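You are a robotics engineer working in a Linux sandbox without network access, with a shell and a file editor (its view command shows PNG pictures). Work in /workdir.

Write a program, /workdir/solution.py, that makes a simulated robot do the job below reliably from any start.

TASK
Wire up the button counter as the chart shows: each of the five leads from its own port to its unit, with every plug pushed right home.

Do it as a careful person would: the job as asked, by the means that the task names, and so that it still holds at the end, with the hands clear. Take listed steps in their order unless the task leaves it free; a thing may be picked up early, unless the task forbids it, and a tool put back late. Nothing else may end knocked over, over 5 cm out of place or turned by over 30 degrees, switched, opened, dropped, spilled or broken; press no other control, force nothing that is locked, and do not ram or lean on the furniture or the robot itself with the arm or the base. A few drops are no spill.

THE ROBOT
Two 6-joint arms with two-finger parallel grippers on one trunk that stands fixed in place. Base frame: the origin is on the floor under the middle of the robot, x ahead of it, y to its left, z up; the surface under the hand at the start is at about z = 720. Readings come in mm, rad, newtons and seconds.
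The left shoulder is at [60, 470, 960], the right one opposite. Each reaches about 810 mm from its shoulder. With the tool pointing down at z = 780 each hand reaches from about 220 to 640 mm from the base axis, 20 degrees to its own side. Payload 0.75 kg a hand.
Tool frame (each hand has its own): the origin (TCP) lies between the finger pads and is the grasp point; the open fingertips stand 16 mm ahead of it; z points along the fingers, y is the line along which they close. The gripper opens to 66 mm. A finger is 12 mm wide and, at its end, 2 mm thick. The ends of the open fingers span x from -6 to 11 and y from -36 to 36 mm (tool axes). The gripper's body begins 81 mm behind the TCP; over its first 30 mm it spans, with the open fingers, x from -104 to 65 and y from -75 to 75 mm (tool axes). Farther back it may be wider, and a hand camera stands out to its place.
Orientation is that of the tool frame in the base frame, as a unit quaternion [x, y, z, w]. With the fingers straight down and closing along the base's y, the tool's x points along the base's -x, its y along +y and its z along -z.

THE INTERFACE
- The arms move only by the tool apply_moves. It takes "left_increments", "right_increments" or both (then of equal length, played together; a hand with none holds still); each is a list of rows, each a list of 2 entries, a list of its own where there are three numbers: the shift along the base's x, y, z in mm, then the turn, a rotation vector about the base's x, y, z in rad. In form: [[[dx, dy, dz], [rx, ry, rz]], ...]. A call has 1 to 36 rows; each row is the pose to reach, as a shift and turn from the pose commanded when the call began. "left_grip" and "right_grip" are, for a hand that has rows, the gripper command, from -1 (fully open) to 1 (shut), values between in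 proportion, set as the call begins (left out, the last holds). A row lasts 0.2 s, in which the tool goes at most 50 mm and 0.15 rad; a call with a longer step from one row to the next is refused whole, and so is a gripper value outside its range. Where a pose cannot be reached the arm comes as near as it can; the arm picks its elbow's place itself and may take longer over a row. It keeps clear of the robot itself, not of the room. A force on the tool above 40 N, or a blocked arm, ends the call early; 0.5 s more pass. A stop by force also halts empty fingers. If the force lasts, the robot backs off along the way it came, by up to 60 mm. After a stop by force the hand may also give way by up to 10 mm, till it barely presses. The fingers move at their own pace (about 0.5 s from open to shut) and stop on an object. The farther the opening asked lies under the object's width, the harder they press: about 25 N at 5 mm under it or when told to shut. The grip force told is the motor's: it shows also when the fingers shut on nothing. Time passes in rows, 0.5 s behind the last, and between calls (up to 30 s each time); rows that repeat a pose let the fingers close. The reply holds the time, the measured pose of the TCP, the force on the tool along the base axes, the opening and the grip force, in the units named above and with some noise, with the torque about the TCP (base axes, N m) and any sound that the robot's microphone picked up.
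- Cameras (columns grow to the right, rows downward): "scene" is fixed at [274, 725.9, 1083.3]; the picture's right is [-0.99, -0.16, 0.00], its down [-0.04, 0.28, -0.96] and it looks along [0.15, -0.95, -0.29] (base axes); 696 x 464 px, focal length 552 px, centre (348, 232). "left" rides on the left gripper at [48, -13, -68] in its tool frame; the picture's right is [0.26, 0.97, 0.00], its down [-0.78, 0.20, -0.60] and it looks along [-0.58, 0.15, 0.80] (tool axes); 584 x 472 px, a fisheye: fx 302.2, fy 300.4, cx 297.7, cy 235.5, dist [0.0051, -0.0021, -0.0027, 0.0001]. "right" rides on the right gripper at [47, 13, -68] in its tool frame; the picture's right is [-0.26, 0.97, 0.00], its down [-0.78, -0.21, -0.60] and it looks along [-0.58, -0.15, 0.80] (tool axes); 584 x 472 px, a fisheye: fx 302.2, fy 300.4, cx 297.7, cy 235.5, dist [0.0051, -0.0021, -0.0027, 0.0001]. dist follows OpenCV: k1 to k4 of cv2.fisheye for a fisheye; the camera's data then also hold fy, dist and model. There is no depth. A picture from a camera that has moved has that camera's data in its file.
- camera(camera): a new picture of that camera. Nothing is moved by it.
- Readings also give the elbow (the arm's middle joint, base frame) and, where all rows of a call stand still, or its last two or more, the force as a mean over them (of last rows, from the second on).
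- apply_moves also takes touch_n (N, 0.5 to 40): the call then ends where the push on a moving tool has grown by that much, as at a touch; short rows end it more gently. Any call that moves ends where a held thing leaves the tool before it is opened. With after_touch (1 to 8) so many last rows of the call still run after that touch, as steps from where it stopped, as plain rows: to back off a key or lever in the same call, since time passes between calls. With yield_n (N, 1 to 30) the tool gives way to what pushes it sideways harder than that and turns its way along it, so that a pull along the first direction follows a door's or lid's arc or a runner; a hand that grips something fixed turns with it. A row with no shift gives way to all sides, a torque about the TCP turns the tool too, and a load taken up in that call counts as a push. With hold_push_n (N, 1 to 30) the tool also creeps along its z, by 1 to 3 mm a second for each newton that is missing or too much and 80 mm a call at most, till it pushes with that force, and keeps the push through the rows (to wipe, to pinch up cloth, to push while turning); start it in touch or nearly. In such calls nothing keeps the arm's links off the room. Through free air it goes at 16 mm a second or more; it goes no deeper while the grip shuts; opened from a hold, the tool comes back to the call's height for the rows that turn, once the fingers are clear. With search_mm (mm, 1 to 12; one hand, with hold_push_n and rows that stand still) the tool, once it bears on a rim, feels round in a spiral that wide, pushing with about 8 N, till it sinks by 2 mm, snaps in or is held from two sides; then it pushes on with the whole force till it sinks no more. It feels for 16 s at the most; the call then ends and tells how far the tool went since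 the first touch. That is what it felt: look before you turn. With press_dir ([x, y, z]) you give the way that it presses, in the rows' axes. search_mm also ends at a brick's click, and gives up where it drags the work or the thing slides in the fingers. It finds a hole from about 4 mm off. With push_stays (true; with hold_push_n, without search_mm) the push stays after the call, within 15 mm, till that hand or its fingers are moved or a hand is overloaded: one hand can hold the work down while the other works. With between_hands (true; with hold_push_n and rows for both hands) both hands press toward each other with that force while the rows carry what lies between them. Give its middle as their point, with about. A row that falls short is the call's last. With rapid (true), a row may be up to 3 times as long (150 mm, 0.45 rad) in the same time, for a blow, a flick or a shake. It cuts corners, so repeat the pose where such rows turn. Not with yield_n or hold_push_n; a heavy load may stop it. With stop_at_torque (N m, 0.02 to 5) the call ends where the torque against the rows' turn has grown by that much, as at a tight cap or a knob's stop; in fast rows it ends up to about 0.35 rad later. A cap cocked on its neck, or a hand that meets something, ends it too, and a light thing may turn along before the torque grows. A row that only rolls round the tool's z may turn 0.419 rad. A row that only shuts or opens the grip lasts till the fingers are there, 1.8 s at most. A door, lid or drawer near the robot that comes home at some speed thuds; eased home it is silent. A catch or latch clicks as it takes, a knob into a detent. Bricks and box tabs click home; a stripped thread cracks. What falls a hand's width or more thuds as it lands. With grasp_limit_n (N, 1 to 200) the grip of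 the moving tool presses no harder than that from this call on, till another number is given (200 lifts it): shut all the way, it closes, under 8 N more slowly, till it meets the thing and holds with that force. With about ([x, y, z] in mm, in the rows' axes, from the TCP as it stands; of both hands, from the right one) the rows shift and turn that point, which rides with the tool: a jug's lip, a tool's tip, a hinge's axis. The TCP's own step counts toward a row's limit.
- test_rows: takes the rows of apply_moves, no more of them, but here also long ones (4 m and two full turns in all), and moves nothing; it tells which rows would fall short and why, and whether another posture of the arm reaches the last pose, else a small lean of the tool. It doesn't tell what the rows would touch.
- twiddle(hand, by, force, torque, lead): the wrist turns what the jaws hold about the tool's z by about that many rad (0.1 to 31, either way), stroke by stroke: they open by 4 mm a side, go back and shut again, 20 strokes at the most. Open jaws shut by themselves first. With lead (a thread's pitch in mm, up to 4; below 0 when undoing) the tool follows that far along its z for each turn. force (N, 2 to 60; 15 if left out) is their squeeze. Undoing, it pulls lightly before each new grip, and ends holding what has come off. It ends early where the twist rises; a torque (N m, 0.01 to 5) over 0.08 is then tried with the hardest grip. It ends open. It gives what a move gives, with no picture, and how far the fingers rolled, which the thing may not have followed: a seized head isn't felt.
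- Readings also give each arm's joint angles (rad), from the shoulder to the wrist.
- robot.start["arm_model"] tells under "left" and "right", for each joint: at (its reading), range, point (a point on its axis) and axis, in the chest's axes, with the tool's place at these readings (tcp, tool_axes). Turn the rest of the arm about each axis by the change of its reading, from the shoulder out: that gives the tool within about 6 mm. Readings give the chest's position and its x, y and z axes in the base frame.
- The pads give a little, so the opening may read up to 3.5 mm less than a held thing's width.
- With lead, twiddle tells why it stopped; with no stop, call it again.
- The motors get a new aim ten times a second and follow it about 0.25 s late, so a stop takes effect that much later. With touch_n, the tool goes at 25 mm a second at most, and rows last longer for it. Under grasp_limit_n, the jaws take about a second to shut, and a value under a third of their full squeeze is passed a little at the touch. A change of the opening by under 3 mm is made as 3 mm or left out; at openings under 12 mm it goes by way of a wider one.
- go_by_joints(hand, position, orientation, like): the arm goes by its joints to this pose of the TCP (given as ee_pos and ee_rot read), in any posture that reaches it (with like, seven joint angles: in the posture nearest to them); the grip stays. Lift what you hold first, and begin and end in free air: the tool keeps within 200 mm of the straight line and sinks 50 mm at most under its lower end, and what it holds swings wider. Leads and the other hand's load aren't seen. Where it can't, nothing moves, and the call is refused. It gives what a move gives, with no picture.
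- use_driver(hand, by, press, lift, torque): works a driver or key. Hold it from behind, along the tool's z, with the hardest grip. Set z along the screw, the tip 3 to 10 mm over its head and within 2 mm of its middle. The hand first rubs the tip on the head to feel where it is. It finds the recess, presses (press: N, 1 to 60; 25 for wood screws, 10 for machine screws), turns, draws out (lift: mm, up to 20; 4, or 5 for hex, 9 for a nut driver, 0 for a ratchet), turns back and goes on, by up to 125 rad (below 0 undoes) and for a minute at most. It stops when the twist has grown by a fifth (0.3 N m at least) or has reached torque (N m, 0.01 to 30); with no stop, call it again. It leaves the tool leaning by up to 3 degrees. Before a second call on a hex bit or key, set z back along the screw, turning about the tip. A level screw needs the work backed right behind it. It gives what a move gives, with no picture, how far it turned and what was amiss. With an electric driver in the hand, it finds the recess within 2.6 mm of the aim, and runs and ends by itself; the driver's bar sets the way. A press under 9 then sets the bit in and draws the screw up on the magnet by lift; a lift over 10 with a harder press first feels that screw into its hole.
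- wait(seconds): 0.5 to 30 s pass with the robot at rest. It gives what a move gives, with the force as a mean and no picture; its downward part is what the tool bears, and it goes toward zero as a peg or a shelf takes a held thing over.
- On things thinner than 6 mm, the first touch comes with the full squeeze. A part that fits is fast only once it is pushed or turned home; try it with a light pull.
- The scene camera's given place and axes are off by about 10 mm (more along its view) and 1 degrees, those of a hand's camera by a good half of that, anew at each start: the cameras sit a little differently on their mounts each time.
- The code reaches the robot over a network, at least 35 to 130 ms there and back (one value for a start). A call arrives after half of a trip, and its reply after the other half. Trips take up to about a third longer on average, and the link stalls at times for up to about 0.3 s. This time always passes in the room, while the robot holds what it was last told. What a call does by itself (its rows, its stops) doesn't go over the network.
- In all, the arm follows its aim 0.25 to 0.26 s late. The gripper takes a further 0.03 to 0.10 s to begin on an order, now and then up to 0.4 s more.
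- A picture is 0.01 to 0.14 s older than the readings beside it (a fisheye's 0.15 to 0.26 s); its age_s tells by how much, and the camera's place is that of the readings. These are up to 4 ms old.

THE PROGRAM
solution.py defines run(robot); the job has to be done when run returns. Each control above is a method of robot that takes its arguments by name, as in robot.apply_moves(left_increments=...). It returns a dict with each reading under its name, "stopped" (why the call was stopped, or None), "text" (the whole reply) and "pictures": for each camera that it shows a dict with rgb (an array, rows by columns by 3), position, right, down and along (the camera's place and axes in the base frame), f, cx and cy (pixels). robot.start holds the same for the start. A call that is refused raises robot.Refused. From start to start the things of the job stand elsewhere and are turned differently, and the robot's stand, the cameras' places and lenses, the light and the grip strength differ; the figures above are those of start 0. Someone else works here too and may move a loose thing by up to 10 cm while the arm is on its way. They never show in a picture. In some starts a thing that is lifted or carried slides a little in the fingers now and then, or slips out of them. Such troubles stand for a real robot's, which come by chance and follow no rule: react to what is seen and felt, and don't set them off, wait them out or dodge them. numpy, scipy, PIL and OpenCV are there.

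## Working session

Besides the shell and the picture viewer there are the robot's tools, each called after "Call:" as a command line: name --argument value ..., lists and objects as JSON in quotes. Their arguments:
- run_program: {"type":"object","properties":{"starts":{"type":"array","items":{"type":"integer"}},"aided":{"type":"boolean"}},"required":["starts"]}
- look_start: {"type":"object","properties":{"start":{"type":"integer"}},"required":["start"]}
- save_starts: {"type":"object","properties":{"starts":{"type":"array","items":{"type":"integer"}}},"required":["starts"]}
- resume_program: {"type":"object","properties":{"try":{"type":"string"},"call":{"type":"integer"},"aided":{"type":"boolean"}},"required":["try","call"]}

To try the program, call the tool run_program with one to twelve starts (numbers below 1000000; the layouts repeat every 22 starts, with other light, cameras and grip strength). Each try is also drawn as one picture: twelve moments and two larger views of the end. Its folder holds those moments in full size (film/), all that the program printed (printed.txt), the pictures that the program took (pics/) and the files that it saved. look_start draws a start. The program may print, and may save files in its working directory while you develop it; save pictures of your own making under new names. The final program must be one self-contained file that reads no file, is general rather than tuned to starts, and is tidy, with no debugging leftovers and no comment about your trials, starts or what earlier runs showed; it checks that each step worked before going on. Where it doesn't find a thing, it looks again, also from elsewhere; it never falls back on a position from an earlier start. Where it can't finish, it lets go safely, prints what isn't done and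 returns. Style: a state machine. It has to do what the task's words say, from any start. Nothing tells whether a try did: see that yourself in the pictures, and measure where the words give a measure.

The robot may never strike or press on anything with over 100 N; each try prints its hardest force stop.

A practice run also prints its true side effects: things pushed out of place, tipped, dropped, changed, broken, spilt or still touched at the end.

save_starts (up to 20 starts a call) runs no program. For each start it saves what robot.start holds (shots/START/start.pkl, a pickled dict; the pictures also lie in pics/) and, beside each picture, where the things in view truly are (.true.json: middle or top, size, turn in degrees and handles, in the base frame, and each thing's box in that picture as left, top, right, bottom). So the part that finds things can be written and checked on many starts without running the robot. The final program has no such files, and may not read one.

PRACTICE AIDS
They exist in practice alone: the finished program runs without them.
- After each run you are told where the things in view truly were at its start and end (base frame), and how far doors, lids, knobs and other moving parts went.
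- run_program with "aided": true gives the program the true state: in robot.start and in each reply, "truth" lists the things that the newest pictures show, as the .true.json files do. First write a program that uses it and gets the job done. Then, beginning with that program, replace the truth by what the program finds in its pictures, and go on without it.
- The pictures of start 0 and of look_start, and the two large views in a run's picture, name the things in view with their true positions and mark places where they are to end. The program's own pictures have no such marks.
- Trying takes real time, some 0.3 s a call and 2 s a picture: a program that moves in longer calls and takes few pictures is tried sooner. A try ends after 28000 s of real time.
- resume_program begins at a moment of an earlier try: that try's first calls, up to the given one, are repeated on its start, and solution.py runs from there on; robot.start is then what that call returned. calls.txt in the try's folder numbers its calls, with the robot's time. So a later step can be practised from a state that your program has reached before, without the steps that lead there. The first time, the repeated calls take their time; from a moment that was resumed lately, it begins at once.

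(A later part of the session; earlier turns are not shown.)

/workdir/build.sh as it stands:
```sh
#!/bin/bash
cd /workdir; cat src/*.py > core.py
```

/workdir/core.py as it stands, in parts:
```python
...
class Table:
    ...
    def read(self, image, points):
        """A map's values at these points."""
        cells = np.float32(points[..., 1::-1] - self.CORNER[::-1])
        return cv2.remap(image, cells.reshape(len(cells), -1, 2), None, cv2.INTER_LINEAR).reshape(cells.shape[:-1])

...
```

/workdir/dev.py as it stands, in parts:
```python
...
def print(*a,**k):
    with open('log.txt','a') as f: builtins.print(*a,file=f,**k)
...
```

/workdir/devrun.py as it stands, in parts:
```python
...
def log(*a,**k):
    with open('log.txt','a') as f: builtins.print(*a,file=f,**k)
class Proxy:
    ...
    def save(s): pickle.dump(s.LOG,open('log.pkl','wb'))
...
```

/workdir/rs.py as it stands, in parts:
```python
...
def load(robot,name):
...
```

```bash
cd /workdir && cat devsol.py brief.py pv.py state.py rs.py solution.py; ls runs/023_start3; sed -n 280,292p src/c_arm.py
```

```text
"""development wrapper: runs core.Job with logging against the truth (when aided)"""
import sys; sys.path.insert(0,'/workdir')
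import core
from exp import *
from core import *
def run(robot,Base=Job,job=None):
    r=Proxy(robot); t0=time.process_time(); w0=time.time()
    class J(Base):
        def O(s):
            b=s.rig.board[:3,3]; return np.array([496.7+50*round((b[0]-497)/50),50*round(b[1]/50),765.5])
        def true(s,lead,P):
            L,pin=LEN[lead.colour]; c=apply(P,[pin-L/2,0,0])
            T=[(np.array(t['centre'])-s.O(),t['yaw']+90,90-t['tilt']) for t in r.truth if t['name']==lead.colour+' plug']
            return c,(min(T,key=lambda t:np.linalg.norm(t[0]-c)) if T else (c*np.nan,np.nan,np.nan))
        def err(s,lead,P):
            c,(m,yaw,pitch)=s.true(lead,P); d=show(P)
            return np.r_[c-m,(d[3]-yaw+180)%360-180,d[4]-pitch].round(1)
        def held(s): return s.err(s.lead,s.arm.pose@s.hold)
        def press(s,force,motion,*a):
            out=super().press(force,motion,*a)
            log('      F %d%s'%(force,'s' if motion is STILL else 'w'),s.tip().round(1),'err',s.held(),s.arm.force,s.arm.reply.get('heard') or '',(s.arm.reply['stopped'] or '')[30:60]); return out
        def gap(s):
            g=super().gap(); log('      gap',s.plan.port.name,g if g is None else round(g,1),'true',s.err(s.lead,at_port(s.plan.port))); return g
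    def wrap(name):
        f=getattr(Base,name)
        def g(s,*a):
            n=r.n; out=f(s,*a); p=s.plan; x=''
            if name=='calibrate': x=(s.rig.board[:3,3],[len(a.sightings) for a in s.rig.arms],float(np.median(s.rig.misfit).round(2)))
            if name=='survey': x=' '.join('%s(%d,%d,%d)%s'%(g.lead.colour[:3],*g.middle[:2],heading(g.pose),'!' if np.abs(s.err(g.lead,g.pose)[:3]).max()>8 else '') for g in s.table.plugs)
            if name=='choose' and p and any(s.wanted.values()): x='%s %s %.2f %s %s %s %s'%(p.plug.lead.colour,show(p.plug.pose).round().astype(int).tolist(),p.plug.score,p.arm.side,tuple(p.grasp),p.port and p.port.name,s.err(p.plug.lead,p.plug.pose).tolist())
            if name in('grasp','present') and s.hold is not None and s.arm.squeeze>5: x='w %.1f/%d err %s roll %d pads %s'%(s.arm.width,s.arm.squeeze,s.held(),s.roll,apply(inv(s.hold),[3,0,14]).round(1))
            log('%4d %-8s'%(n,name),'->',getattr(out,'__name__',None),x); return out
        g.__name__=name; setattr(J,name,g)
    for name in 'calibrate survey choose inspect grasp present enter push release reseat set_down recover check'.split(): wrap(name)
    j=J(r); run0=Arm._run; held0=core.fit_held; grip0=Arm.grip
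    def _run(a,path,lags,*x,**k):
        ok=run0(a,path,lags,*x,**k); miss=np.linalg.norm((a.linkage.forward(path[-1])[0]-a.linkage.forward(a.angles)[0])[:3,3])
        reach=[l for l in a.reply['text'].split('\n') if 'out of reach' in l]
        if not ok or miss>9 or a.reply.get('heard') or reach: log('      call',r.n,'miss %.1f'%miss,show(a.pose)[:3],a.force,a.reply.get('heard') or '',(a.reply['stopped'] or '')[:80],reach[0][-90:] if reach else '')
        return ok
    def held(*a):
        h=held0(*a); log('      held share %.2f'%h[1],'moved',show(inv(a[2])@h[0])); return h
    def grip(a,o):
        ok=grip0(a,o)
        if o==0: log('      shut',a.width,a.squeeze)
        return ok
    Arm._run=_run; core.fit_held=held; Arm.grip=grip
    try: j.run()
    except Exception: log(traceback.format_exc())
    Arm._run=run0; core.fit_held=held0; Arm.grip=grip0
    log('END calls',r.n,'cpu %.0f wall %.0f'%(time.process_time()-t0,time.time()-w0),'grasps',j.grasps,'missing',[p.name for l in LEADS for p in l.ports if p not in j.seatings or not j.seatings[p].home]); r.save()
"""one line per grasp of a run"""
import sys,re
for d in sys.argv[1:]:
    print('==',d); line=''
    for l in open(d+'/log.txt'):
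        l=l.rstrip(); w=l.split()
        if not w: continue
        if 'choose   -> grasp' in l:
            if line: print(line)
            m=re.match(r'\s*(\d+) choose\s+-> grasp (\w+) \[(-?\d+), (-?\d+), (-?\d+), (-?\d+).*?\] \S+ (\w)\w+ \((.*?)\) (.*?) \[',l)
            line='%4s %s(%s,%s,%s) %s(%s)>%s:'%(m[1],m[2][:3],m[3],m[4],m[6],m[7],m[8].replace(' ','').replace(',0,0,0.7',''),m[9][:7])
        elif w[0]=='shut': line+=' w'+w[1]
        elif w[0]=='F': line+=' %s:%.0f%s'%(w[1][:-1],float(re.search(r'\[\s*(\S+)',l)[1]),'*' if 'snap' in l else '!' if 'blocked' in l or 'force' in l else '')
        elif w[0]=='gap': m=re.search(r'(\S+) true \[\s*(\S+)',l); line+=' gap%s/%s'%(m[1],m[2])
        elif w[0]=='held': line+=' h'+w[2][1:]
        elif w[0]=='call' and ('stopped' in l or 'reach' in l or 'meet' in l or 'short' in l): line+=' <%s %s>'%(w[1],'force' if 'force on' in l else 'blocked' if 'blocked' in l else 'reach')
        elif len(w)>3 and w[2]=='->':
            if w[1] in('set_down','recover','reseat'): line+=' '+w[1].upper()
            elif (w[1],w[3])==('enter','present'): line+=' MISS'
            elif (w[1],w[3])==('grasp','choose'): line+=' FAIL'
            elif (w[1],w[3])==('inspect','survey'): line+=' LOST'
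            elif (w[1],w[3])==('choose','survey'): line+=' BLIND'
            elif (w[1],w[3])==('choose','check'): print(line); line='     check'
        elif w[0] in('END','Traceback') or 'Error' in l: print(line); line=l
    print(line)
"""montage of the hand pictures of a run at the given calls (or the next picture after each)"""
import sys,pickle,cv2; from mont import mont
run=sys.argv[1]; L=pickle.load(open(f'/workdir/runs/{run}/log.pkl','rb')); ims=[];lab=[]
for n in map(int,sys.argv[4:]):
    while L[n][0]!='camera': n+=1
    ims.append(L[n][2]['pictures'][L[n][1]['camera']]['rgb'][:350,40:550,::-1].copy()); lab.append('%d %s'%(n,L[n][1]['camera']))
mont(ims,'/workdir/tmp/pv.png',int(sys.argv[2]),float(sys.argv[3]),lab)
"""replays a run offline up to a call and pickles what the job knows then"""
import sys,pickle; sys.path.insert(0,'/workdir')
import core; from core import *; from devrun import Replay
class Stop(Exception): pass
def snap(run,calls):
    r=Replay(run); j=Job(r); out={}
    base=Replay.__getattr__
    class R(Replay):
        def __getattr__(s,name):
            f=base(s,name)
            def call(**k):
                if s.n in calls:
                    j.rig.robot=None
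                    for a in j.rig.arms: a.lens.tints={}
                    pickle.dump(j,open(f'/workdir/tmp/state_{run}_{s.n}.pkl','wb')); j.rig.robot=s
                    if s.n==max(calls): raise Stop
                return f(**k)
            return call
    r.__class__=R
    try: j.run()
    except Stop: pass
if __name__=='__main__': snap(sys.argv[1],[int(x) for x in sys.argv[2:]])
import sys; sys.path.insert(0,'/workdir')
from exp import *
import pickle
def load(robot,name):
    r=Proxy(robot); j=pickle.load(open(f'/workdir/tmp/state_{name}.pkl','rb')); j.rig.robot=r
    b=j.rig.board[:3,3]; O=np.array([496.7+50*round((b[0]-497)/50),50*round(b[1]/50),765.5])
    def rep(tag):
        a=j.arm; T=plugs(r.truth,O,j.plan.plug.lead.colour) if r.truth else []
        T=show(min(T,key=lambda Q:np.linalg.norm(Q[:3,3]-a.pose[:3,3]))) if T else ''
        ex=[x for x in a.reply['text'].split('\n') if not x.startswith(('left','right_','right j','chest','time','stops')) and x]
        log('%-22s'%tag,'t %.1f d %.1f'%(a.reply['time'],j.depth()),j.aside().round(1),'true',T,'F',a.force,'w',a.width,' | '.join(ex)[:260])
    return r,j,rep
def wind(j,F,depth=None,aside=(0,0),roll=0):
    a=j.arm; pose=at_port(j.plan.port,(j.depth()+1 if depth is None else depth)-j.plan.plug.lead.pin,*aside,j.roll+roll)@inv(j.hold)
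    q=a.posture(pose)[0]; _,ax,pt=a.linkage.forward(q)
    F=np.array([F,0,0]) if np.isscalar(F) else np.array(F,float)
    tau=np.cross(ax,apply(j.rig.board,[0,j.plan.port.y,0])-pt)@(j.rig.board[:3,:3]@F)/1000
    return np.array([q,tau/a.STIFFNESS])
def play(j,states,**k):
    return j.arm._run(*np.array(states).swapaxes(0,1),**k)
def shake(j,F,offsets,ahead=1.0,gain=0.85):
    """offsets: (y,z,roll) per row"""
    a=j.arm; d=j.depth()+ahead; S=np.array([wind(j,F,depth=d,aside=o[:2],roll=o[2]) for o in offsets])
    ch=np.diff(np.vstack([a.angles,S[:,0]]),axis=0); way=np.zeros(6)
    for i in range(len(S)):
        way=np.where(np.abs(ch[i])>0.05*a.PLAY,np.sign(ch[i]),way); S[i,1]+=gain*way*a.PLAY
    n=int(np.abs((S[0]-[a.angles,a.lag]).sum(0)).max()/0.05)
    return play(j,list(np.linspace([a.angles,a.lag],S[0],n+2)[1:-1])+list(S))
import sys; sys.path.insert(0,'/workdir')
from devsol import run
calls.txt
film
film.png
log.pkl
log.txt
pics
printed.txt
solution.py
        batches = []
        for arm, part in zip(self.arms, np.split(np.arange(4, 4 + 2 * len(Arm.ERRORS)), 2)):
            if arm.sightings:
                angles, points, pixels = zip(*arm.sightings)
                index = np.repeat(np.arange(len(points)), [len(p) for p in points])
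                batches.append((arm, part, np.array(angles), index, np.vstack(points), np.vstack(pixels)))

        def residuals(x):
            rows = []
            for arm, part, angles, index, points, pixels in batches:
                cameras = arm.camera_in_base(angles, x[part])[index]
                rays = np.einsum("nij,ni->nj", cameras[:, :3, :3], apply(self._board(x), points) - cameras[:, :3, 3])
                rows.append(arm.lens.project(rays) - pixels)
```

```bash
cd /workdir && python3 brief.py runs/023_start3 runs/023_start17; cat exp.py | head -60; awk '$1>=270 && $1<=312 {p=1} $1>312 && $2!="" && $1 ~ /^[0-9]+$/ {p=0} p' runs/023_start3/log.txt | cut -c1-220
```

```text
== runs/023_start3
  35 yel(-48,0,90) r(15,18,-10,0,0.7)>START: w12.0 h.78 4:1 7:4 8:10 10:14* 10:14 gap-0.1/-0.3
  63 yel(-78,-342,-54) r(15,18)>start k: w12.0 h.85 4:2 7:6 10:11 10:14* 10:15 gap-0.1/-0.3
  92 gre(-110,-449,-84) r(15,18)>label p: w16.0 h.93 4:2 7:3 8:4 11:8* 10:9 gap-0.0/0.2
 120 gre(-174,118,88) r(15,18)>PRINT: w16.0 h.91 4:2 7:3 8:4 11:7 10:9* 10:9 gap-0.2/0.2
 155 blu(-128,255,90) l(15,18)>light g: w12.0 h.76 4:3 7:7 10:12 10:13 13:15 13:17* 13:17 gap-0.1/-0.3
 192 blu(-141,-95,-66) r(26,18)>None: w12.0 SET_DOWN
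 208 blu(-109,-15,-38) r(15,26)>GATE: w12.0 h.78 4:1 7:3 8:9 10:14* 10:15 gap-0.4/-0.3
 241 red(-224,378,95) l(15,18)>bowl fe: w12.0 h.80 4:4 7:7 10:15 10:21 10:25 10:29 10:32* 10:34 gap-0.3/-0.3
 275 red(-175,-123,-79) r(15,4,0,0,5.2)>None: w12.0 SET_DOWN <290 blocked> LOST
 294 red(-137,-16,-36) r(20,4,0,0,5.2)>None: w12.2 <302 reach> SET_DOWN RECOVER
 310 red(-193,-56,-64) r(15,26)>FEEDER: w12.0 h.76 4:2 7:8 10:17 10:24 10:30* 10:31 gap-0.5/-0.3
 346 bla(-224,-468,-88) r(15,18)>battery: w12.0 h.67 4:3 7:4 8:7 10:10* 10:10 gap0.1/-0.3
 378 bla(-257,143,94) r(15,26)>POWER: w12.0 h.63 4:2 7:4 8:9* 10:10 gap-0.1/-0.3
     check gapNone/-0.3 w12.0 RESEAT 10:12 13:12 16:12 19:13 22:14 25:16 gapNone/-0.3
     check gap0.8/1.2 gap0.1/-0.3 gap0.0/-0.3 gap1.0/1.2 gap0.2/-0.3 gap-0.7/-0.3 gap-0.9/-0.3 gap0.1/-0.3 gap-0.3/-0.3
END calls 439 cpu 47 wall 868 grasps 13 missing []
== runs/023_start17
  35 yel(-75,-222,-96) r(15,11)>start k: w11.9 h.89 4:1 7:4 8:8 10:10 10:12 10:14* 10:14 gap-0.2/-0.3
  74 yel(-75,90,52) r(15,26)>START: w11.9 h.76 4:1 7:1 8:1 MISS h.74 4:2 7:5 10:10 10:11 13:15* 13:16 gap-0.3/-0.3
 116 blu(-116,273,90) l(15,18)>light g: w11.9 h.85 4:3 7:4 10:9 10:10 13:12 13:14* 13:14 gap0.4/-0.3
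 149 gre(-124,-448,-90) r(15,11)>label p: w16.0 h.83 4:2 7:3 8:4 11:6 10:6 13:7 16:9* 16:10 gap-0.3/0.2
 186 gre(-128,94,88) r(15,26)>PRINT: w16.0 h.80 4:2 7:3 8:3 11:5 10:5 13:5 16:7 16:9* 16:10 gap-0.9/0.2 LOST
 227 blu(-152,-106,-91) r(26,4,0,0,5.2)>None: w12.1 SET_DOWN
 244 blu(-220,56,-65) l(15,11)>GATE: w11.9 h.83 4:2 7:4 8:8 10:9 13:12 13:14* 13:14 gap-0.1/-0.3
 275 red(-177,252,88) l(15,11)>bowl fe: w11.9 h.91 4:3 7:9 10:18 10:24 10:31* 10:31 gap-0.4/-0.3
 307 red(-214,-100,-90) r(15,18)>FEEDER: w11.9 h.89 4:3 7:10 10:18 10:21 10:24 10:28 10:31* 10:32 gap0.0/-0.3
 339 bla(-241,-346,-88) r(15,11,-10,0,0.7)>battery: w12.1 h.67 4:2 7:4 8:7 10:11* 10:11 gap-0.4/-0.3
 371 bla(-266,142,98) r(15,26,10,0,0.7)>POWER: w12.2 h.63 4:2 7:3 8:5 10:7 10:10* 10:10 gap0.5/-0.3
     check gap0.1/-0.3 gap0.3/0.2 gap0.2/-0.3 gap0.1/-0.3 gap-1.0/0.2 gap-0.1/-0.3 gap0.1/-0.3 gap-0.0/-0.3 gap-0.1/-0.3 gap-0.4/-0.3
END calls 418 cpu 43 wall 847 grasps 11 missing []
from core import *
from devrun import *
PORTS={'blue':(194.8,80),'red':(344,40),'black':(0,-374.2),'green':(-40,-267.6),'yellow':(-80,-167.8)}
LEN={'blue':(56,14),'yellow':(56,14),'red':(72,30),'black':(52,10),'green':(51,9)}
TOUR={'right':[(-110,-40,60,0,42),(-90,-60,40,75,25),(-90,-150,60,5,35),(-80,-40,40,-45,25),(-70,-10,20,10,35),(-70,-270,60,-10,25)],
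      'left':[(-110,130,60,-15,42),(-90,110,40,-75,25),(-80,200,70,-5,38),(-80,110,40,30,30),(-70,100,20,-10,38),(-70,300,60,-10,35)]}
def show(p): return np.r_[p[:3,3],Rotation.from_matrix(p[:3,:3]).as_euler('ZYX',degrees=True)].round(1)
def park(a): a.move(hand_pose(-220,70+a.sign*400,170,0,5),pace=44)
def tour(rig):
    park(rig.arms[1])
    for a in rig.arms:
        for p in TOUR[a.side]:
            T=hand_pose(*p); a.move(T,pace=44); e=untwist(inv(T)@a.pose)
            pic=a.look(); c0=a.camera(pic); n=rig.sight(pic); d=untwist(inv(c0)@a.camera(pic))
            log(a.side,p,'strain %.2f'%a.strain(T),'err',e[:3].round(1),n,d[:3].round(1),np.degrees(d[3:]).round(1))
        park(a)
    b=rig.board[:3,3]; O=np.array([496.7+50*round((b[0]-497)/50),50*round(b[1]/50),765.5]); log('board',b,heading(rig.board),O)
    return O
def plugs(truth,O,c):
    out=[]
    for t in truth:
        if t['name']==c+' plug':
            L,pin=LEN[c]; out.append(shift(*(np.array(t['centre'])-O))@turn(t['yaw']+90,90-t['tilt'])@shift(L/2-pin))
    return out
def grip(lean,roll=0,back=17,deep=11): return shift(-back)@turn(0,0,roll)@turn(0,180-lean)@shift(0,0,-deep)
K=np.array([75,200,200,60,80,40.])
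def push(a,pose,point,F,rows=3):
    q=a.posture(pose)[0]; _,ax,pt=a.linkage.forward(q)
    tau=np.cross(ax,apply(a.rig.board,point)-pt)@a.rig.board[:3,0]*F/1000
    way=np.sign(a.posture(shift(2)@pose)[0]-q)
    lag=tau/K+0.85*a.PLAY*way
    t=np.linspace(0,1,rows+1)[1:,None].tolist()+[[1]]
    return a._run(a.angles+(q-a.angles)*t,a.lag+(lag-a.lag)*t)
def near(r,O,c,at): return min(plugs(r.truth,O,c),key=lambda p:np.linalg.norm(p[:3,3]-at[:3,3]))
def low(lean,clear): # depth along the tool at which the tips clear the table by so much
    l=np.radians(lean); return (17.7*np.cos(l)+8.98*np.sin(l)-6+clear)/np.cos(l)
def fetch(r,rig,O,a,c,guess,lean=24,back=15):
    a.move(hand_pose(guess[0]-80,guess[1],200,0,5),pace=44,opening=66); a.look()
    ps=plugs(r.truth,O,c); ps=[p for p in ps if p[2,3]<-25]
    P=min(ps,key=lambda p:np.linalg.norm(p[:2,3]-guess)); log('==',c,show(P))
    P=shift(P[0,3],P[1,3],LYING)@turn(heading(P)); T=P@grip(lean,back=back,deep=low(lean,0.7)); log('strain',a.strain(T))
    a.move(shift(z=50)@T,opening=40); rig.sight(a.look())
    a.move(shift(z=20)@T,opening=28); a.look(); a.move(shift(z=10)@T); a.move(T); log('down',(a.pose[:3,3]-T[:3,3]),a.force,r.extra())
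    a.stay(2,opening=0); log('shut',a.width,a.squeeze,(a.pose[:3,3]-T[:3,3]),a.force); a.look()
    H=inv(a.pose)@P; H[1,3]=0; G=inv(H)
    a.move(shift(z=60)@T); a.look(); log('held',show(inv(a.pose@inv(G))@near(r,O,c,a.pose)))
    return G
 272 choose   -> inspect red [-177, -117, -41, -79, 3, 0] 1.55 right (15, 4, 0, 0, 5.2) None [-2.3, 6.0, -0.8, 0.4, 3.3]
 272 inspect  -> choose 
 275 choose   -> grasp red [-175, -123, -40, -79, 0, 0] 1.83 right (15, 4, 0, 0, 5.2) None [-0.4, 0.0, -0.5, 0.4, -0.3]
      shut 12.0 27.9
 275 grasp    -> set_down w 12.0/27 err [-1.2 -2.2 -0.1 -1.1 -0.6] roll 0 pads [-18.5   0.    3.2]
      call 284 miss 9.2 [-155.1   -7.2    2.9] [-0.8 -5.6  1.6]   
      call 285 miss 9.7 [-153.    -5.9  -21.9] [ 2.5 -6.1  3.3]   
      call 288 miss 18.5 [-152.3   -9.    63.5] [10.7 -7.2 -8.3]   
 283 set_down -> survey 
 289 survey   -> choose red(-150,-6,-35) bla(-224,-452,-86) bla(-256,159,92)
 289 choose   -> inspect red [-138, -16, -40, -36, 0, -2] 1.93 right (15, 26, 0, 0, 0.7) FEEDER [-1.1, -0.5, -0.5, 0.0, 0.4]
      call 290 miss 39.5 [-159.2   -7.2   63.1] [ 2.9  6.1 -2.6]  stopped in row 7 (right hand): the arm was blocked; the commanded pose is now th 
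 289 inspect  -> survey 
      call 291 miss 14.8 [-147.4  -57.6  224.4] [ 3.8  3.4 -0.3]   
 290 survey   -> choose red(-150,-6,-34) bla(-256,159,92) bla(-224,-442,93)
 292 choose   -> inspect red [-138, -15, -40, -35, 2, 0] 1.45 right (38, 18, 0, 0, 0.7) None [-1.2, 0.0, -0.1, 1.1, 1.6]
 292 inspect  -> choose 
 294 choose   -> grasp red [-137, -16, -40, -36, 0, -1] 1.71 right (20, 4, 0, 0, 5.2) None [-0.5, -0.6, -0.6, 0.0, 0.1]
      shut 12.2 28.0
      call 302 miss 7.4 [-192.6   21.    63.1] [-0.9  0.2 -1.6]  stopped in row 7 (right hand): the held thing left the tool; the commanded pose  
 294 grasp    -> set_down w 0.0/22 err [14.  64.  84.9 28.4 -0. ] roll 0 pads [-21.6   0.    3.6]
 302 set_down -> recover 
 302 recover  -> survey 
 304 survey   -> choose red(-200,-42,-63) bla(-255,155,92) bla(-224,-452,-86)
 308 choose   -> inspect red [-194, -56, -39, -63, 0, 2] 1.94 right (15, 26, 0, 0, 0.7) FEEDER [-0.5, 0.1, 0.1, 0.9, 0.0]
 308 inspect  -> choose 
 310 choose   -> grasp red [-193, -56, -40, -64, -1, -1] 1.96 right (15, 26, 0, 0, 0.7) FEEDER [0.2, -0.1, -0.7, 0.3, -0.6]
      shut 12.0 28.0
 310 grasp    -> present w 12.0/28 err [-0.8 -0.3 -0.3  0.   0. ] roll 0 pads [-17.7   0.    0.8]
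      held share 0.76 moved [ 0.1  0.3 -0.6 -0.3  0.3 -0. ]
```

View /workdir/runs/023_start3/film.png

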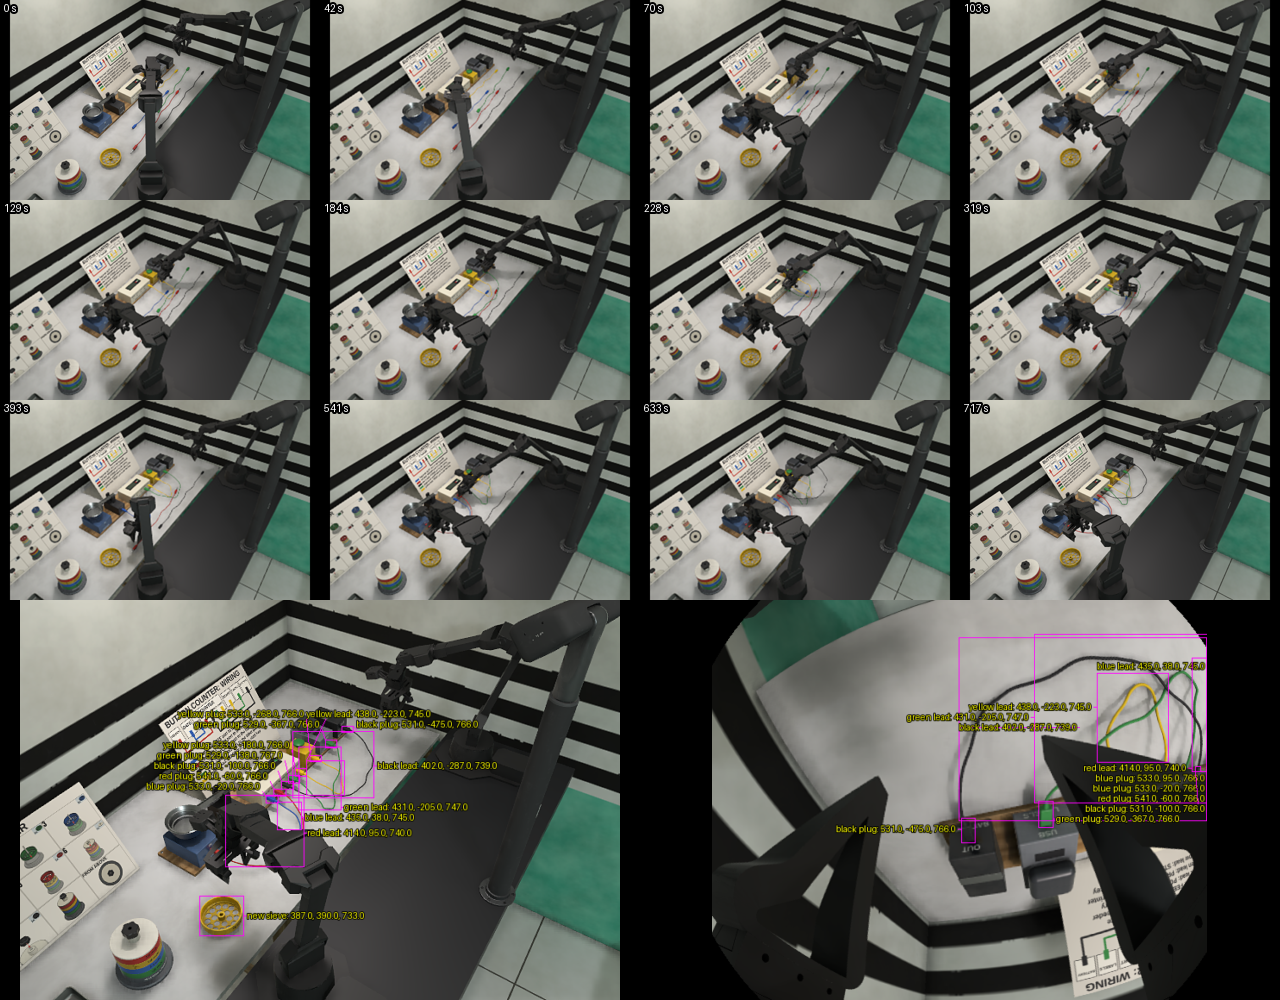

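```bash
cd /workdir && cat devrun.py; cat > tr.py <<'E'
"""prints when the plugs of a colour moved"""
import sys,pickle,numpy as np
run,col=sys.argv[1:3]; L=pickle.load(open(f'/workdir/runs/{run}/log.pkl','rb')); last=None
for n,(name,k,r) in enumerate(L):
    if not r or not r.get('truth'): continue
    T=[(np.round(t['centre'],1).tolist(),round(t['yaw'],1),round(t['tilt'],1)) for t in r['truth'] if t['name']==col+' plug' and t['centre'][2]>755]
    if T!=last and name=='camera': print(n,T); last=T
E
python3 tr.py 023_start3 green | awk '$1>100' | head -60
python3 - <<'E'
import pickle,numpy as np
L=pickle.load(open('/workdir/runs/023_start3/log.pkl','rb'))
for n in range(284,293):
    name,k,r=L[n]
    if name=='apply_moves':
        print(n,len(k['right_increments']),np.round(k['right_increments'][-1][0],1),r['right_ee_pos'],r['right_joint angles'],r['right_force'],r['stopped'])
        print('   ',[l for l in r['text'].split('\n') if not l.startswith(('left','right_','right j','chest','time'))])
E
```

```text
"""logging proxy for experiments"""
import pickle, numpy as np, builtins, time, traceback
np.set_printoptions(precision=2,suppress=True,linewidth=220)
def log(*a,**k):
    with open('log.txt','a') as f: builtins.print(*a,file=f,**k)
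class Proxy:
    def __init__(s,r): s.r=r; s.start=r.start; s.Refused=r.Refused; s.n=0; s.truth={}; s.LOG=[('start',{},r.start)]; s.last=r.start; s.note(r.start)
    def note(s,rep):
        if rep.get('truth'): s.truth=rep['truth']
    def __getattr__(s,name):
        f=getattr(s.r,name)
        def call(**k):
            s.n+=1; rep=f(**k); s.note(rep); s.LOG.append((name,k,rep))
            if name!='camera': s.last=rep
            return rep
        return call
    def extra(s): return [x for x in s.last['text'].split('\n') if not x.startswith(('left','right','chest','time'))]
    def save(s): pickle.dump(s.LOG,open('log.pkl','wb'))
class Replay:
    """feeds a saved log back to the program"""
    class Refused(Exception): pass
    def __init__(s,run): s.L=pickle.load(open(f'/workdir/runs/{run}/log.pkl','rb')); s.start=s.L[0][2]; s.n=0
    def __getattr__(s,name):
        def call(**k):
            s.n+=1; assert s.L[s.n][0]==name,(s.n,name,s.L[s.n][0]); return s.L[s.n][2]
        return call
102 [([427.0, -368.0, 794.0], -89.0, 90)]
104 [([496.0, -370.0, 764.0], -90.0, 89)]
116 [([530.0, -368.0, 766.0], -90.0, 89)]
131 [([427.0, -142.0, 794.0], -89.0, 90), ([530.0, -368.0, 766.0], -90.0, 90)]
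133 [([496.0, -142.0, 764.0], -89.0, 90), ([530.0, -368.0, 766.0], -90.0, 90)]
152 [([530.0, -140.0, 766.0], -90.0, 89), ([530.0, -368.0, 766.0], -90.0, 91)]
206 [([530.0, -140.0, 766.0], -90.0, 90), ([530.0, -368.0, 766.0], -90.0, 91)]
289 [([529.0, -138.0, 767.0], -95.0, 86), ([530.0, -366.0, 766.0], -95.0, 90)]
292 [([529.0, -138.0, 767.0], -95.0, 87), ([529.0, -367.0, 766.0], -93.0, 89)]
306 [([529.0, -138.0, 767.0], -95.0, 87), ([529.0, -367.0, 766.0], -94.0, 89)]
401 [([529.0, -138.0, 767.0], -95.0, 88), ([529.0, -367.0, 766.0], -94.0, 90)]
284 12 [ 19.6  67.1 -74. ] [394.1, -111.8, 767.9] [0.848, 0.752, 0.0, 1.426, -0.082, 0.99, 1.421] [-0.8, -5.6, 1.6] None
    []
285 3 [ -5.8   7.  -26. ] [396.2, -110.5, 743.1] [0.846, 0.803, 0.0, 1.426, -0.084, 0.927, 1.412] [2.5, -6.1, 3.3] None
    []
286 3 [0. 0. 0.] [399.0, -112.6, 742.9] [0.84, 0.803, 0.0, 1.426, -0.086, 0.927, 1.412] [1.9, 1.7, 1.1] None
    []
287 5 [ 1.1  7.6 72.4] [393.3, -111.0, 797.9] [0.852, 0.691, 0.0, 1.428, -0.082, 1.042, 1.403] [4.4, -6.7, -4.4] None
    []
288 4 [-11.3   9.1  35.9] [396.9, -113.4, 828.3] [0.846, 0.642, 0.0, 1.403, -0.091, 1.119, 1.424] [10.7, -7.2, -8.3] None
    []
290 8 [-37.9  22.5 -23. ] [390.9, -112.2, 828.5] [0.986, 0.698, 0.0, 1.361, -0.431, 1.236, 1.822] [2.9, 6.1, -2.6] stopped in row 7 (right hand): the arm was blocked; the commanded pose is now the measured one
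    ['stops so far: 1', 'stopped in row 7 (right hand): the arm was blocked; the commanded pose is now the measured one']
291 12 [  9.  -53.8 156.8] [401.7, -161.5, 988.4] [0.777, 0.286, 0.0, 1.433, -0.103, 1.316, 0.789] [3.8, 3.4, -0.3] None
    ['stops so far: 1']
```

```bash
cd /workdir && python3 pv.py 023_start3 3 0.85 266 271 274 277 289 292 294 297 304; ls runs/023_start3/film
```

```text
00_0s.png
01_42s.png
02_70s.png
03_103s.png
04_129s.png
05_184s.png
06_228s.png
07_319s.png
08_393s.png
09_541s.png
10_633s.png
11_717s.png
```

View /workdir/tmp/pv.png

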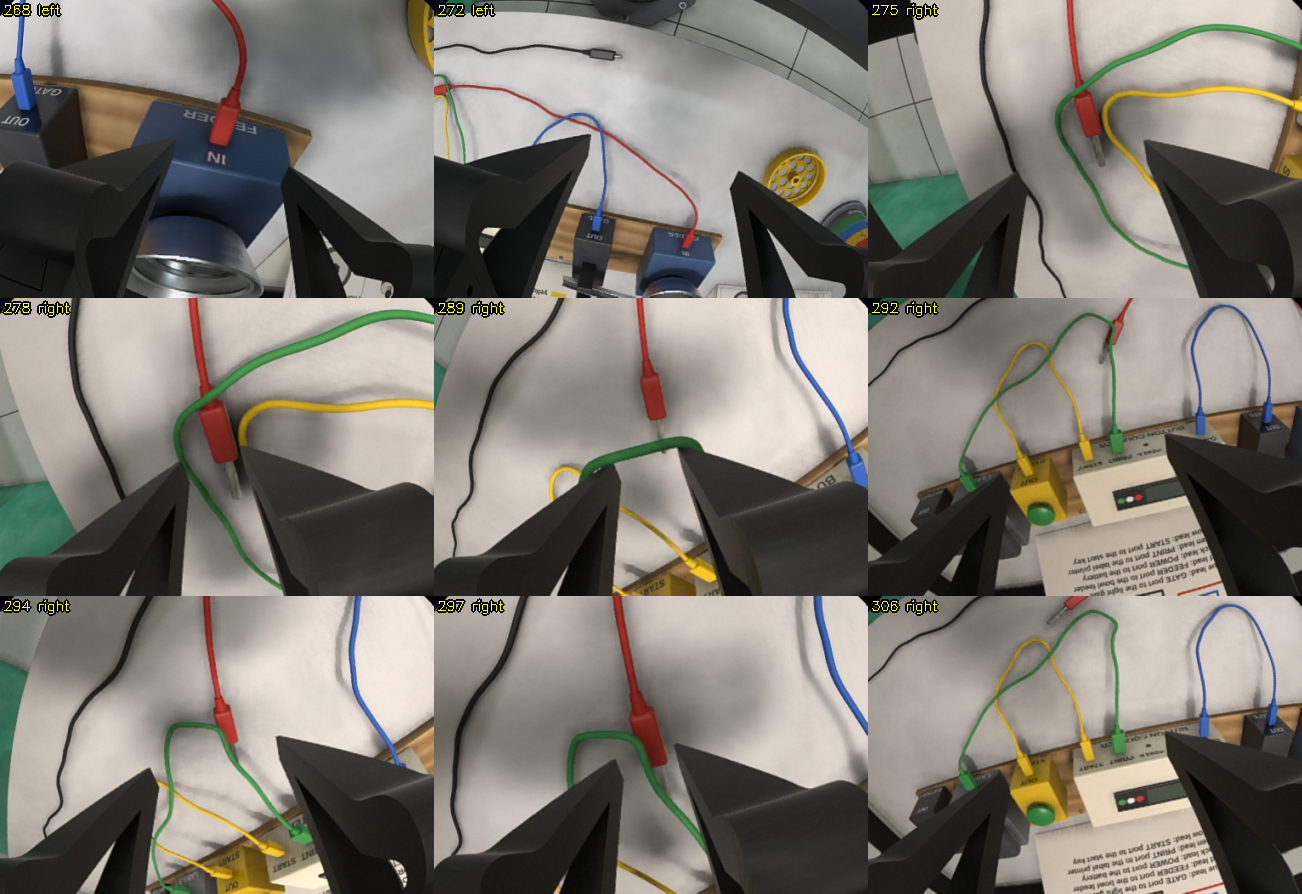

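```bash
cd /workdir && ls -la runs/023_start3/log.pkl; du -sh runs/023_start3 runs; df -h /workdir | tail -1; free -m; nproc; python3 - <<'E'
import pickle
L=pickle.load(open('/workdir/runs/023_start3/log.pkl','rb'))
print(sum(len(r.get('pictures') or {}) for n,k,r in L), sum(n=='camera' for n,k,r in L))
E
```

```text
-rw-r--r-- 1 agent agent 85658674 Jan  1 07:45 runs/023_start3/log.pkl
121M	runs/023_start3
1.3G	runs
/dev/vda        252G  3.5G   78G   5% /
               total        used        free      shared  buff/cache   available
Mem:            3984         354        3531          13         331        3630
Swap:              0           0           0
2
101 98
```

```bash
cd /workdir && python3 - <<'E'
import re
s=open('devrun.py').read()
s=s.replace("s.LOG=[('start',{},r.start)];","s.out=open('log.pkl','wb'); pickle.dump(('start',{},r.start),s.out);")
s=s.replace("s.LOG.append((name,k,rep))","pickle.dump((name,k,rep),s.out)")
s=s.replace("def save(s): pickle.dump(s.LOG,open('log.pkl','wb'))","def save(s): s.out.close()")
s=s.replace("class Replay:","""def load_log(run):
    L=[]
    with open(f'/workdir/runs/{run}/log.pkl','rb') as f:
        try:
            while True: L.append(pickle.load(f))
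        except EOFError: pass
    return L[0] if isinstance(L[0],list) else L
class Replay:""")
s=s.replace("s.L=pickle.load(open(f'/workdir/runs/{run}/log.pkl','rb'));","s.L=load_log(run);")
open('devrun.py','w').write(s)
for f in ('pv.py','tr.py'):
    s=open(f).read()
    s=s.replace("pickle.load(open(f'/workdir/runs/{run}/log.pkl','rb'))","__import__('devrun').load_log(run)")
    open(f,'w').write(s)
E
python3 tr.py 023_start3 green | tail -1; ./build.sh; mkdir -p cores; cp core.py cores/core_024.py
```

```text
401 [([529.0, -138.0, 767.0], -95.0, 88), ([529.0, -367.0, 766.0], -94.0, 90)]
```

Call:
run_program --starts '[0,1,2,4,7,8]' --aided true

```text
start 0: the program ran to its end; ended at 1023 s after 602 calls; force stops 0; side effects: none; picture: runs/024_start0/film.png
truly, at the start (base frame, mm): blue lead middle [433.0, -66.0, 726.0]; blue plug middle [369.0, 107.0, 726.0], turned 52.0 degrees; blue plug middle [509.0, -228.0, 730.0], turned 171.0 degrees; red lead middle [358.0, -56.0, 723.0]; red plug middle [401.0, 214.0, 726.0], turned -2.0 degrees; red plug middle [318.0, -327.0, 728.0], turned 174.0 degrees; black lead middle [318.0, -223.0, 722.0]; black plug middle [293.0, 79.0, 726.0], turned 5.0 degrees; black plug middle [343.0, -526.0, 726.0], turned -175.0 degrees; green lead middle [442.0, -233.0, 723.0]; green plug middle [456.0, 8.0, 726.0], turned -16.0 degrees; green plug middle [449.0, -476.0, 726.0], turned -174.0 degrees; yellow lead middle [502.0, -287.0, 722.0]; yellow plug middle [513.0, -111.0, 726.0], turned -4.0 degrees; yellow plug middle [490.0, -462.0, 726.0], turned 176.0 degrees; new sieve middle [387.0, 390.0, 733.0], turned -90.0 degrees
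truly, at the end (base frame, mm): blue lead middle [499.0, 4.0, 746.0]; blue plug middle [533.0, 95.0, 766.0], turned -76.0 degrees; blue plug middle [533.0, -20.0, 766.0], turned 90.0 degrees; red lead middle [415.0, 89.0, 739.0]; red plug middle [541.0, 245.0, 766.0], turned -90.0 degrees; red plug middle [541.0, -60.0, 766.0], turned -90.0 degrees; black lead middle [402.0, -288.0, 738.0]; black plug middle [531.0, -100.0, 766.0], turned -90.0 degrees; black plug middle [531.0, -475.0, 766.0], turned -90.0 degrees; green lead middle [478.0, -194.0, 755.0]; green plug middle [530.0, -140.0, 766.0], turned -90.0 degrees; green plug middle [530.0, -367.0, 766.0], turned -92.0 degrees; yellow lead middle [471.0, -176.0, 733.0]; yellow plug middle [522.0, -19.0, 726.0], turned -22.0 degrees; new sieve middle [387.0, 390.0, 733.0], turned -90.0 degrees; cracked sieve middle [457.0, 600.0, 801.0], turned -90.0 degrees
Not pushed home: yellow lead at START

start 1: the program ran to its end; ended at 1060 s after 674 calls; force stops 0; side effects: none; picture: runs/024_start1/film.png
truly, at the start (base frame, mm): blue lead middle [460.0, 15.0, 722.0]; blue plug middle [507.0, 194.0, 726.0], turned -6.0 degrees; blue plug middle [417.0, -164.0, 726.0], turned 178.0 degrees; red lead middle [472.0, 60.0, 723.0]; red plug middle [466.0, 332.0, 726.0], turned -3.0 degrees; red plug middle [453.0, -209.0, 726.0], turned 171.0 degrees; black lead middle [359.0, -104.0, 722.0]; black plug middle [411.0, 195.0, 726.0], turned -10.0 degrees; black plug middle [306.0, -404.0, 726.0], turned 170.0 degrees; green lead middle [381.0, -212.0, 723.0]; green plug middle [370.0, 31.0, 727.0], turned 6.0 degrees; green plug middle [383.0, -455.0, 726.0], turned -180.0 degrees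; yellow lead middle [479.0, -223.0, 724.0]; yellow plug middle [455.0, -49.0, 726.0], turned 10.0 degrees; yellow plug middle [499.0, -398.0, 726.0], turned -173.0 degrees; new sieve middle [387.0, 390.0, 733.0], turned -90.0 degrees
truly, at the end (base frame, mm): blue lead middle [489.0, -9.0, 758.0]; blue plug middle [533.0, 94.0, 766.0], turned -88.0 degrees; blue plug middle [533.0, -20.0, 766.0], turned 96.0 degrees; red lead middle [460.0, 49.0, 740.0]; red plug middle [541.0, 245.0, 766.0], turned -91.0 degrees; red plug middle [541.0, -60.0, 766.0], turned -90.0 degrees; black lead middle [426.0, -256.0, 735.0]; black plug middle [530.0, -100.0, 765.0], turned -91.0 degrees; black plug middle [530.0, -475.0, 766.0], turned -91.0 degrees; green lead middle [458.0, -197.0, 746.0]; green plug middle [529.0, -138.0, 765.0], turned -95.0 degrees; green plug middle [530.0, -367.0, 766.0], turned -91.0 degrees; yellow lead middle [487.0, -161.0, 759.0]; yellow plug middle [532.0, -179.0, 766.0], turned -92.0 degrees; yellow plug middle [533.0, -267.0, 766.0], turned -92.0 degrees; new sieve middle [387.0, 390.0, 733.0], turned -90.0 degrees
All five leads are plugged in.

start 2: the program ran to its end; ended at 732 s after 467 calls; force stops 23, the hardest at 46 N; side effects: none; picture: runs/024_start2/film.png
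truly, at the start (base frame, mm): blue lead middle [474.0, 24.0, 723.0]; blue plug middle [481.0, 210.0, 726.0], turned 3.0 degrees; blue plug middle [447.0, -159.0, 729.0], turned 171.0 degrees; red lead middle [414.0, 7.0, 723.0]; red plug middle [386.0, 280.0, 726.0], turned 5.0 degrees; red plug middle [463.0, -261.0, 726.0], turned -162.0 degrees; black lead middle [323.0, -254.0, 722.0]; black plug middle [283.0, 47.0, 726.0], turned 8.0 degrees; black plug middle [364.0, -555.0, 726.0], turned -172.0 degrees; green lead middle [441.0, -126.0, 722.0]; green plug middle [445.0, 117.0, 726.0], turned -4.0 degrees; green plug middle [426.0, -368.0, 726.0], turned 175.0 degrees; yellow lead middle [514.0, -250.0, 722.0]; yellow plug middle [509.0, -74.0, 726.0], turned 1.0 degrees; yellow plug middle [518.0, -426.0, 726.0], turned -179.0 degrees; new sieve middle [387.0, 390.0, 733.0], turned -90.0 degrees
truly, at the end (base frame, mm): blue lead middle [435.0, 36.0, 744.0]; blue plug middle [533.0, 95.0, 766.0], turned -90.0 degrees; blue plug middle [533.0, -20.0, 766.0], turned -90.0 degrees; red lead middle [414.0, 97.0, 738.0]; red plug middle [541.0, 245.0, 766.0], turned -90.0 degrees; red plug middle [541.0, -60.0, 766.0], turned -90.0 degrees; black lead middle [402.0, -287.0, 739.0]; black plug middle [531.0, -100.0, 766.0], turned -90.0 degrees; black plug middle [530.0, -475.0, 766.0], turned -90.0 degrees; green lead middle [425.0, -248.0, 738.0]; green plug middle [530.0, -141.0, 765.0], turned -87.0 degrees; green plug middle [530.0, -368.0, 766.0], turned -91.0 degrees; yellow lead middle [502.0, -169.0, 767.0]; yellow plug middle [533.0, -180.0, 766.0], turned -90.0 degrees; yellow plug middle [533.0, -268.0, 766.0], turned -91.0 degrees; new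 sieve middle [387.0, 390.0, 733.0], turned -90.0 degrees
All five leads are plugged in.

start 4: the program ran to its end; ended at 802 s after 483 calls; force stops 1, the hardest at 42 N; side effects: none; picture: runs/024_start4/film.png
truly, at the start (base frame, mm): blue lead middle [432.0, 71.0, 722.0]; blue plug middle [424.0, 256.0, 726.0], turned 0.0 degrees; blue plug middle [446.0, -115.0, 726.0], turned -176.0 degrees; red lead middle [391.0, -28.0, 722.0]; red plug middle [391.0, 244.0, 726.0], turned 5.0 degrees; red plug middle [425.0, -295.0, 726.0], turned -160.0 degrees; black lead middle [351.0, -190.0, 722.0]; black plug middle [289.0, 107.0, 726.0], turned 12.0 degrees; black plug middle [413.0, -488.0, 726.0], turned -168.0 degrees; green lead middle [439.0, -153.0, 726.0]; green plug middle [411.0, 85.0, 729.0], turned 20.0 degrees; green plug middle [447.0, -394.0, 726.0], turned -175.0 degrees; yellow lead middle [517.0, -250.0, 722.0]; yellow plug middle [517.0, -74.0, 726.0], turned 0.0 degrees; yellow plug middle [517.0, -426.0, 726.0], turned -180.0 degrees
truly, at the end (base frame, mm): blue lead middle [452.0, -7.0, 761.0]; blue plug middle [532.0, 95.0, 766.0], turned -90.0 degrees; blue plug middle [533.0, -20.0, 766.0], turned -90.0 degrees; red lead middle [418.0, 88.0, 739.0]; red plug middle [541.0, 245.0, 766.0], turned -90.0 degrees; red plug middle [541.0, -60.0, 766.0], turned -90.0 degrees; black lead middle [402.0, -285.0, 738.0]; black plug middle [531.0, -475.0, 766.0], turned -90.0 degrees; green lead middle [414.0, -252.0, 740.0]; green plug middle [530.0, -368.0, 766.0], turned -90.0 degrees; yellow lead middle [440.0, -206.0, 751.0]; new sieve middle [387.0, 390.0, 733.0], turned -90.0 degrees; grader lid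 middle [457.0, 600.0, 844.0], turned -90.0 degrees; cracked sieve middle [457.0, 600.0, 801.0], turned -90.0 degrees; blue sieve middle [457.0, 600.0, 780.0], turned -90.0 degrees; green sieve middle [457.0, 600.0, 759.0], turned -90.0 degrees
All five leads are plugged in.

start 7: the program ran to its end; ended at 12613 s after 7894 calls; force stops 0; side effects: none; picture: runs/024_start7/film.png
truly, at the start (base frame, mm): blue lead middle [447.0, 65.0, 722.0]; blue plug middle [451.0, 251.0, 726.0], turned -1.0 degrees; blue plug middle [443.0, -121.0, 726.0], turned 178.0 degrees; red lead middle [423.0, -22.0, 723.0]; red plug middle [416.0, 251.0, 726.0], turned 3.0 degrees; red plug middle [408.0, -295.0, 726.0], turned 177.0 degrees; black lead middle [427.0, -228.0, 722.0]; black plug middle [398.0, 73.0, 726.0], turned 5.0 degrees; black plug middle [444.0, -530.0, 726.0], turned -176.0 degrees; green lead middle [465.0, -183.0, 723.0]; green plug middle [507.0, 56.0, 726.0], turned -7.0 degrees; green plug middle [423.0, -422.0, 726.0], turned 166.0 degrees; yellow lead middle [501.0, -230.0, 723.0]; yellow plug middle [475.0, -56.0, 727.0], turned 14.0 degrees; yellow plug middle [516.0, -405.0, 726.0], turned -174.0 degrees
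truly, at the end (base frame, mm): blue lead middle [448.0, 5.0, 746.0]; blue plug middle [533.0, 95.0, 766.0], turned -89.0 degrees; blue plug middle [533.0, -20.0, 766.0], turned -90.0 degrees; red lead middle [421.0, 74.0, 738.0]; red plug middle [541.0, 245.0, 766.0], turned -90.0 degrees; red plug middle [541.0, -60.0, 766.0], turned -90.0 degrees; black lead middle [449.0, -241.0, 738.0]; black plug middle [531.0, -100.0, 766.0], turned -90.0 degrees; black plug middle [531.0, -475.0, 766.0], turned -91.0 degrees; green lead middle [341.0, -36.0, 723.0]; green plug middle [219.0, 47.0, 623.0], turned 29.0 degrees; green plug middle [404.0, -236.0, 728.0], turned 155.0 degrees; yellow lead middle [438.0, -204.0, 756.0]; yellow plug middle [533.0, -180.0, 766.0], turned -91.0 degrees; yellow plug middle [533.0, -268.0, 766.0], turned -91.0 degrees; new sieve middle [387.0, 390.0, 733.0], turned -90.0 degrees
Not pushed home: green lead at PRINT, green lead at label printer

start 8: the program ran to its end; ended at 855 s after 524 calls; force stops 0; side effects: none; picture: runs/024_start8/film.png
truly, at the start (base frame, mm): blue lead middle [415.0, 68.0, 722.0]; blue plug middle [395.0, 253.0, 726.0], turned 6.0 degrees; blue plug middle [436.0, -117.0, 726.0], turned -174.0 degrees; red lead middle [328.0, 12.0, 722.0]; red plug middle [300.0, 283.0, 726.0], turned 1.0 degrees; red plug middle [325.0, -259.0, 726.0], turned 172.0 degrees; black lead middle [285.0, -124.0, 723.0]; black plug middle [317.0, 168.0, 728.0], turned -26.0 degrees; black plug middle [296.0, -425.0, 726.0], turned 179.0 degrees; green lead middle [401.0, -145.0, 723.0]; green plug middle [463.0, 88.0, 726.0], turned -25.0 degrees; green plug middle [372.0, -386.0, 726.0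], turned 175.0 degrees; yellow lead middle [497.0, -276.0, 722.0]; yellow plug middle [504.0, -100.0, 726.0], turned -2.0 degrees; yellow plug middle [491.0, -451.0, 726.0], turned 178.0 degrees; new sieve middle [387.0, 390.0, 733.0], turned -90.0 degrees
truly, at the end (base frame, mm): blue lead middle [435.0, 40.0, 743.0]; blue plug middle [533.0, 95.0, 766.0], turned -90.0 degrees; blue plug middle [533.0, -20.0, 766.0], turned -90.0 degrees; red lead middle [455.0, 49.0, 749.0]; red plug middle [541.0, 245.0, 766.0], turned -90.0 degrees; red plug middle [541.0, -60.0, 766.0], turned -90.0 degrees; black lead middle [446.0, -268.0, 747.0]; black plug middle [531.0, -100.0, 766.0], turned -90.0 degrees; black plug middle [530.0, -475.0, 766.0], turned -90.0 degrees; green lead middle [414.0, -251.0, 739.0]; green plug middle [530.0, -140.0, 765.0], turned -90.0 degrees; green plug middle [530.0, -368.0, 765.0], turned -90.0 degrees; yellow lead middle [438.0, -224.0, 745.0]; yellow plug middle [533.0, -180.0, 766.0], turned -90.0 degrees; yellow plug middle [533.0, -268.0, 766.0], turned -90.0 degrees; new sieve middle [387.0, 390.0, 733.0], turned -90.0 degrees
All five leads are plugged in.
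```

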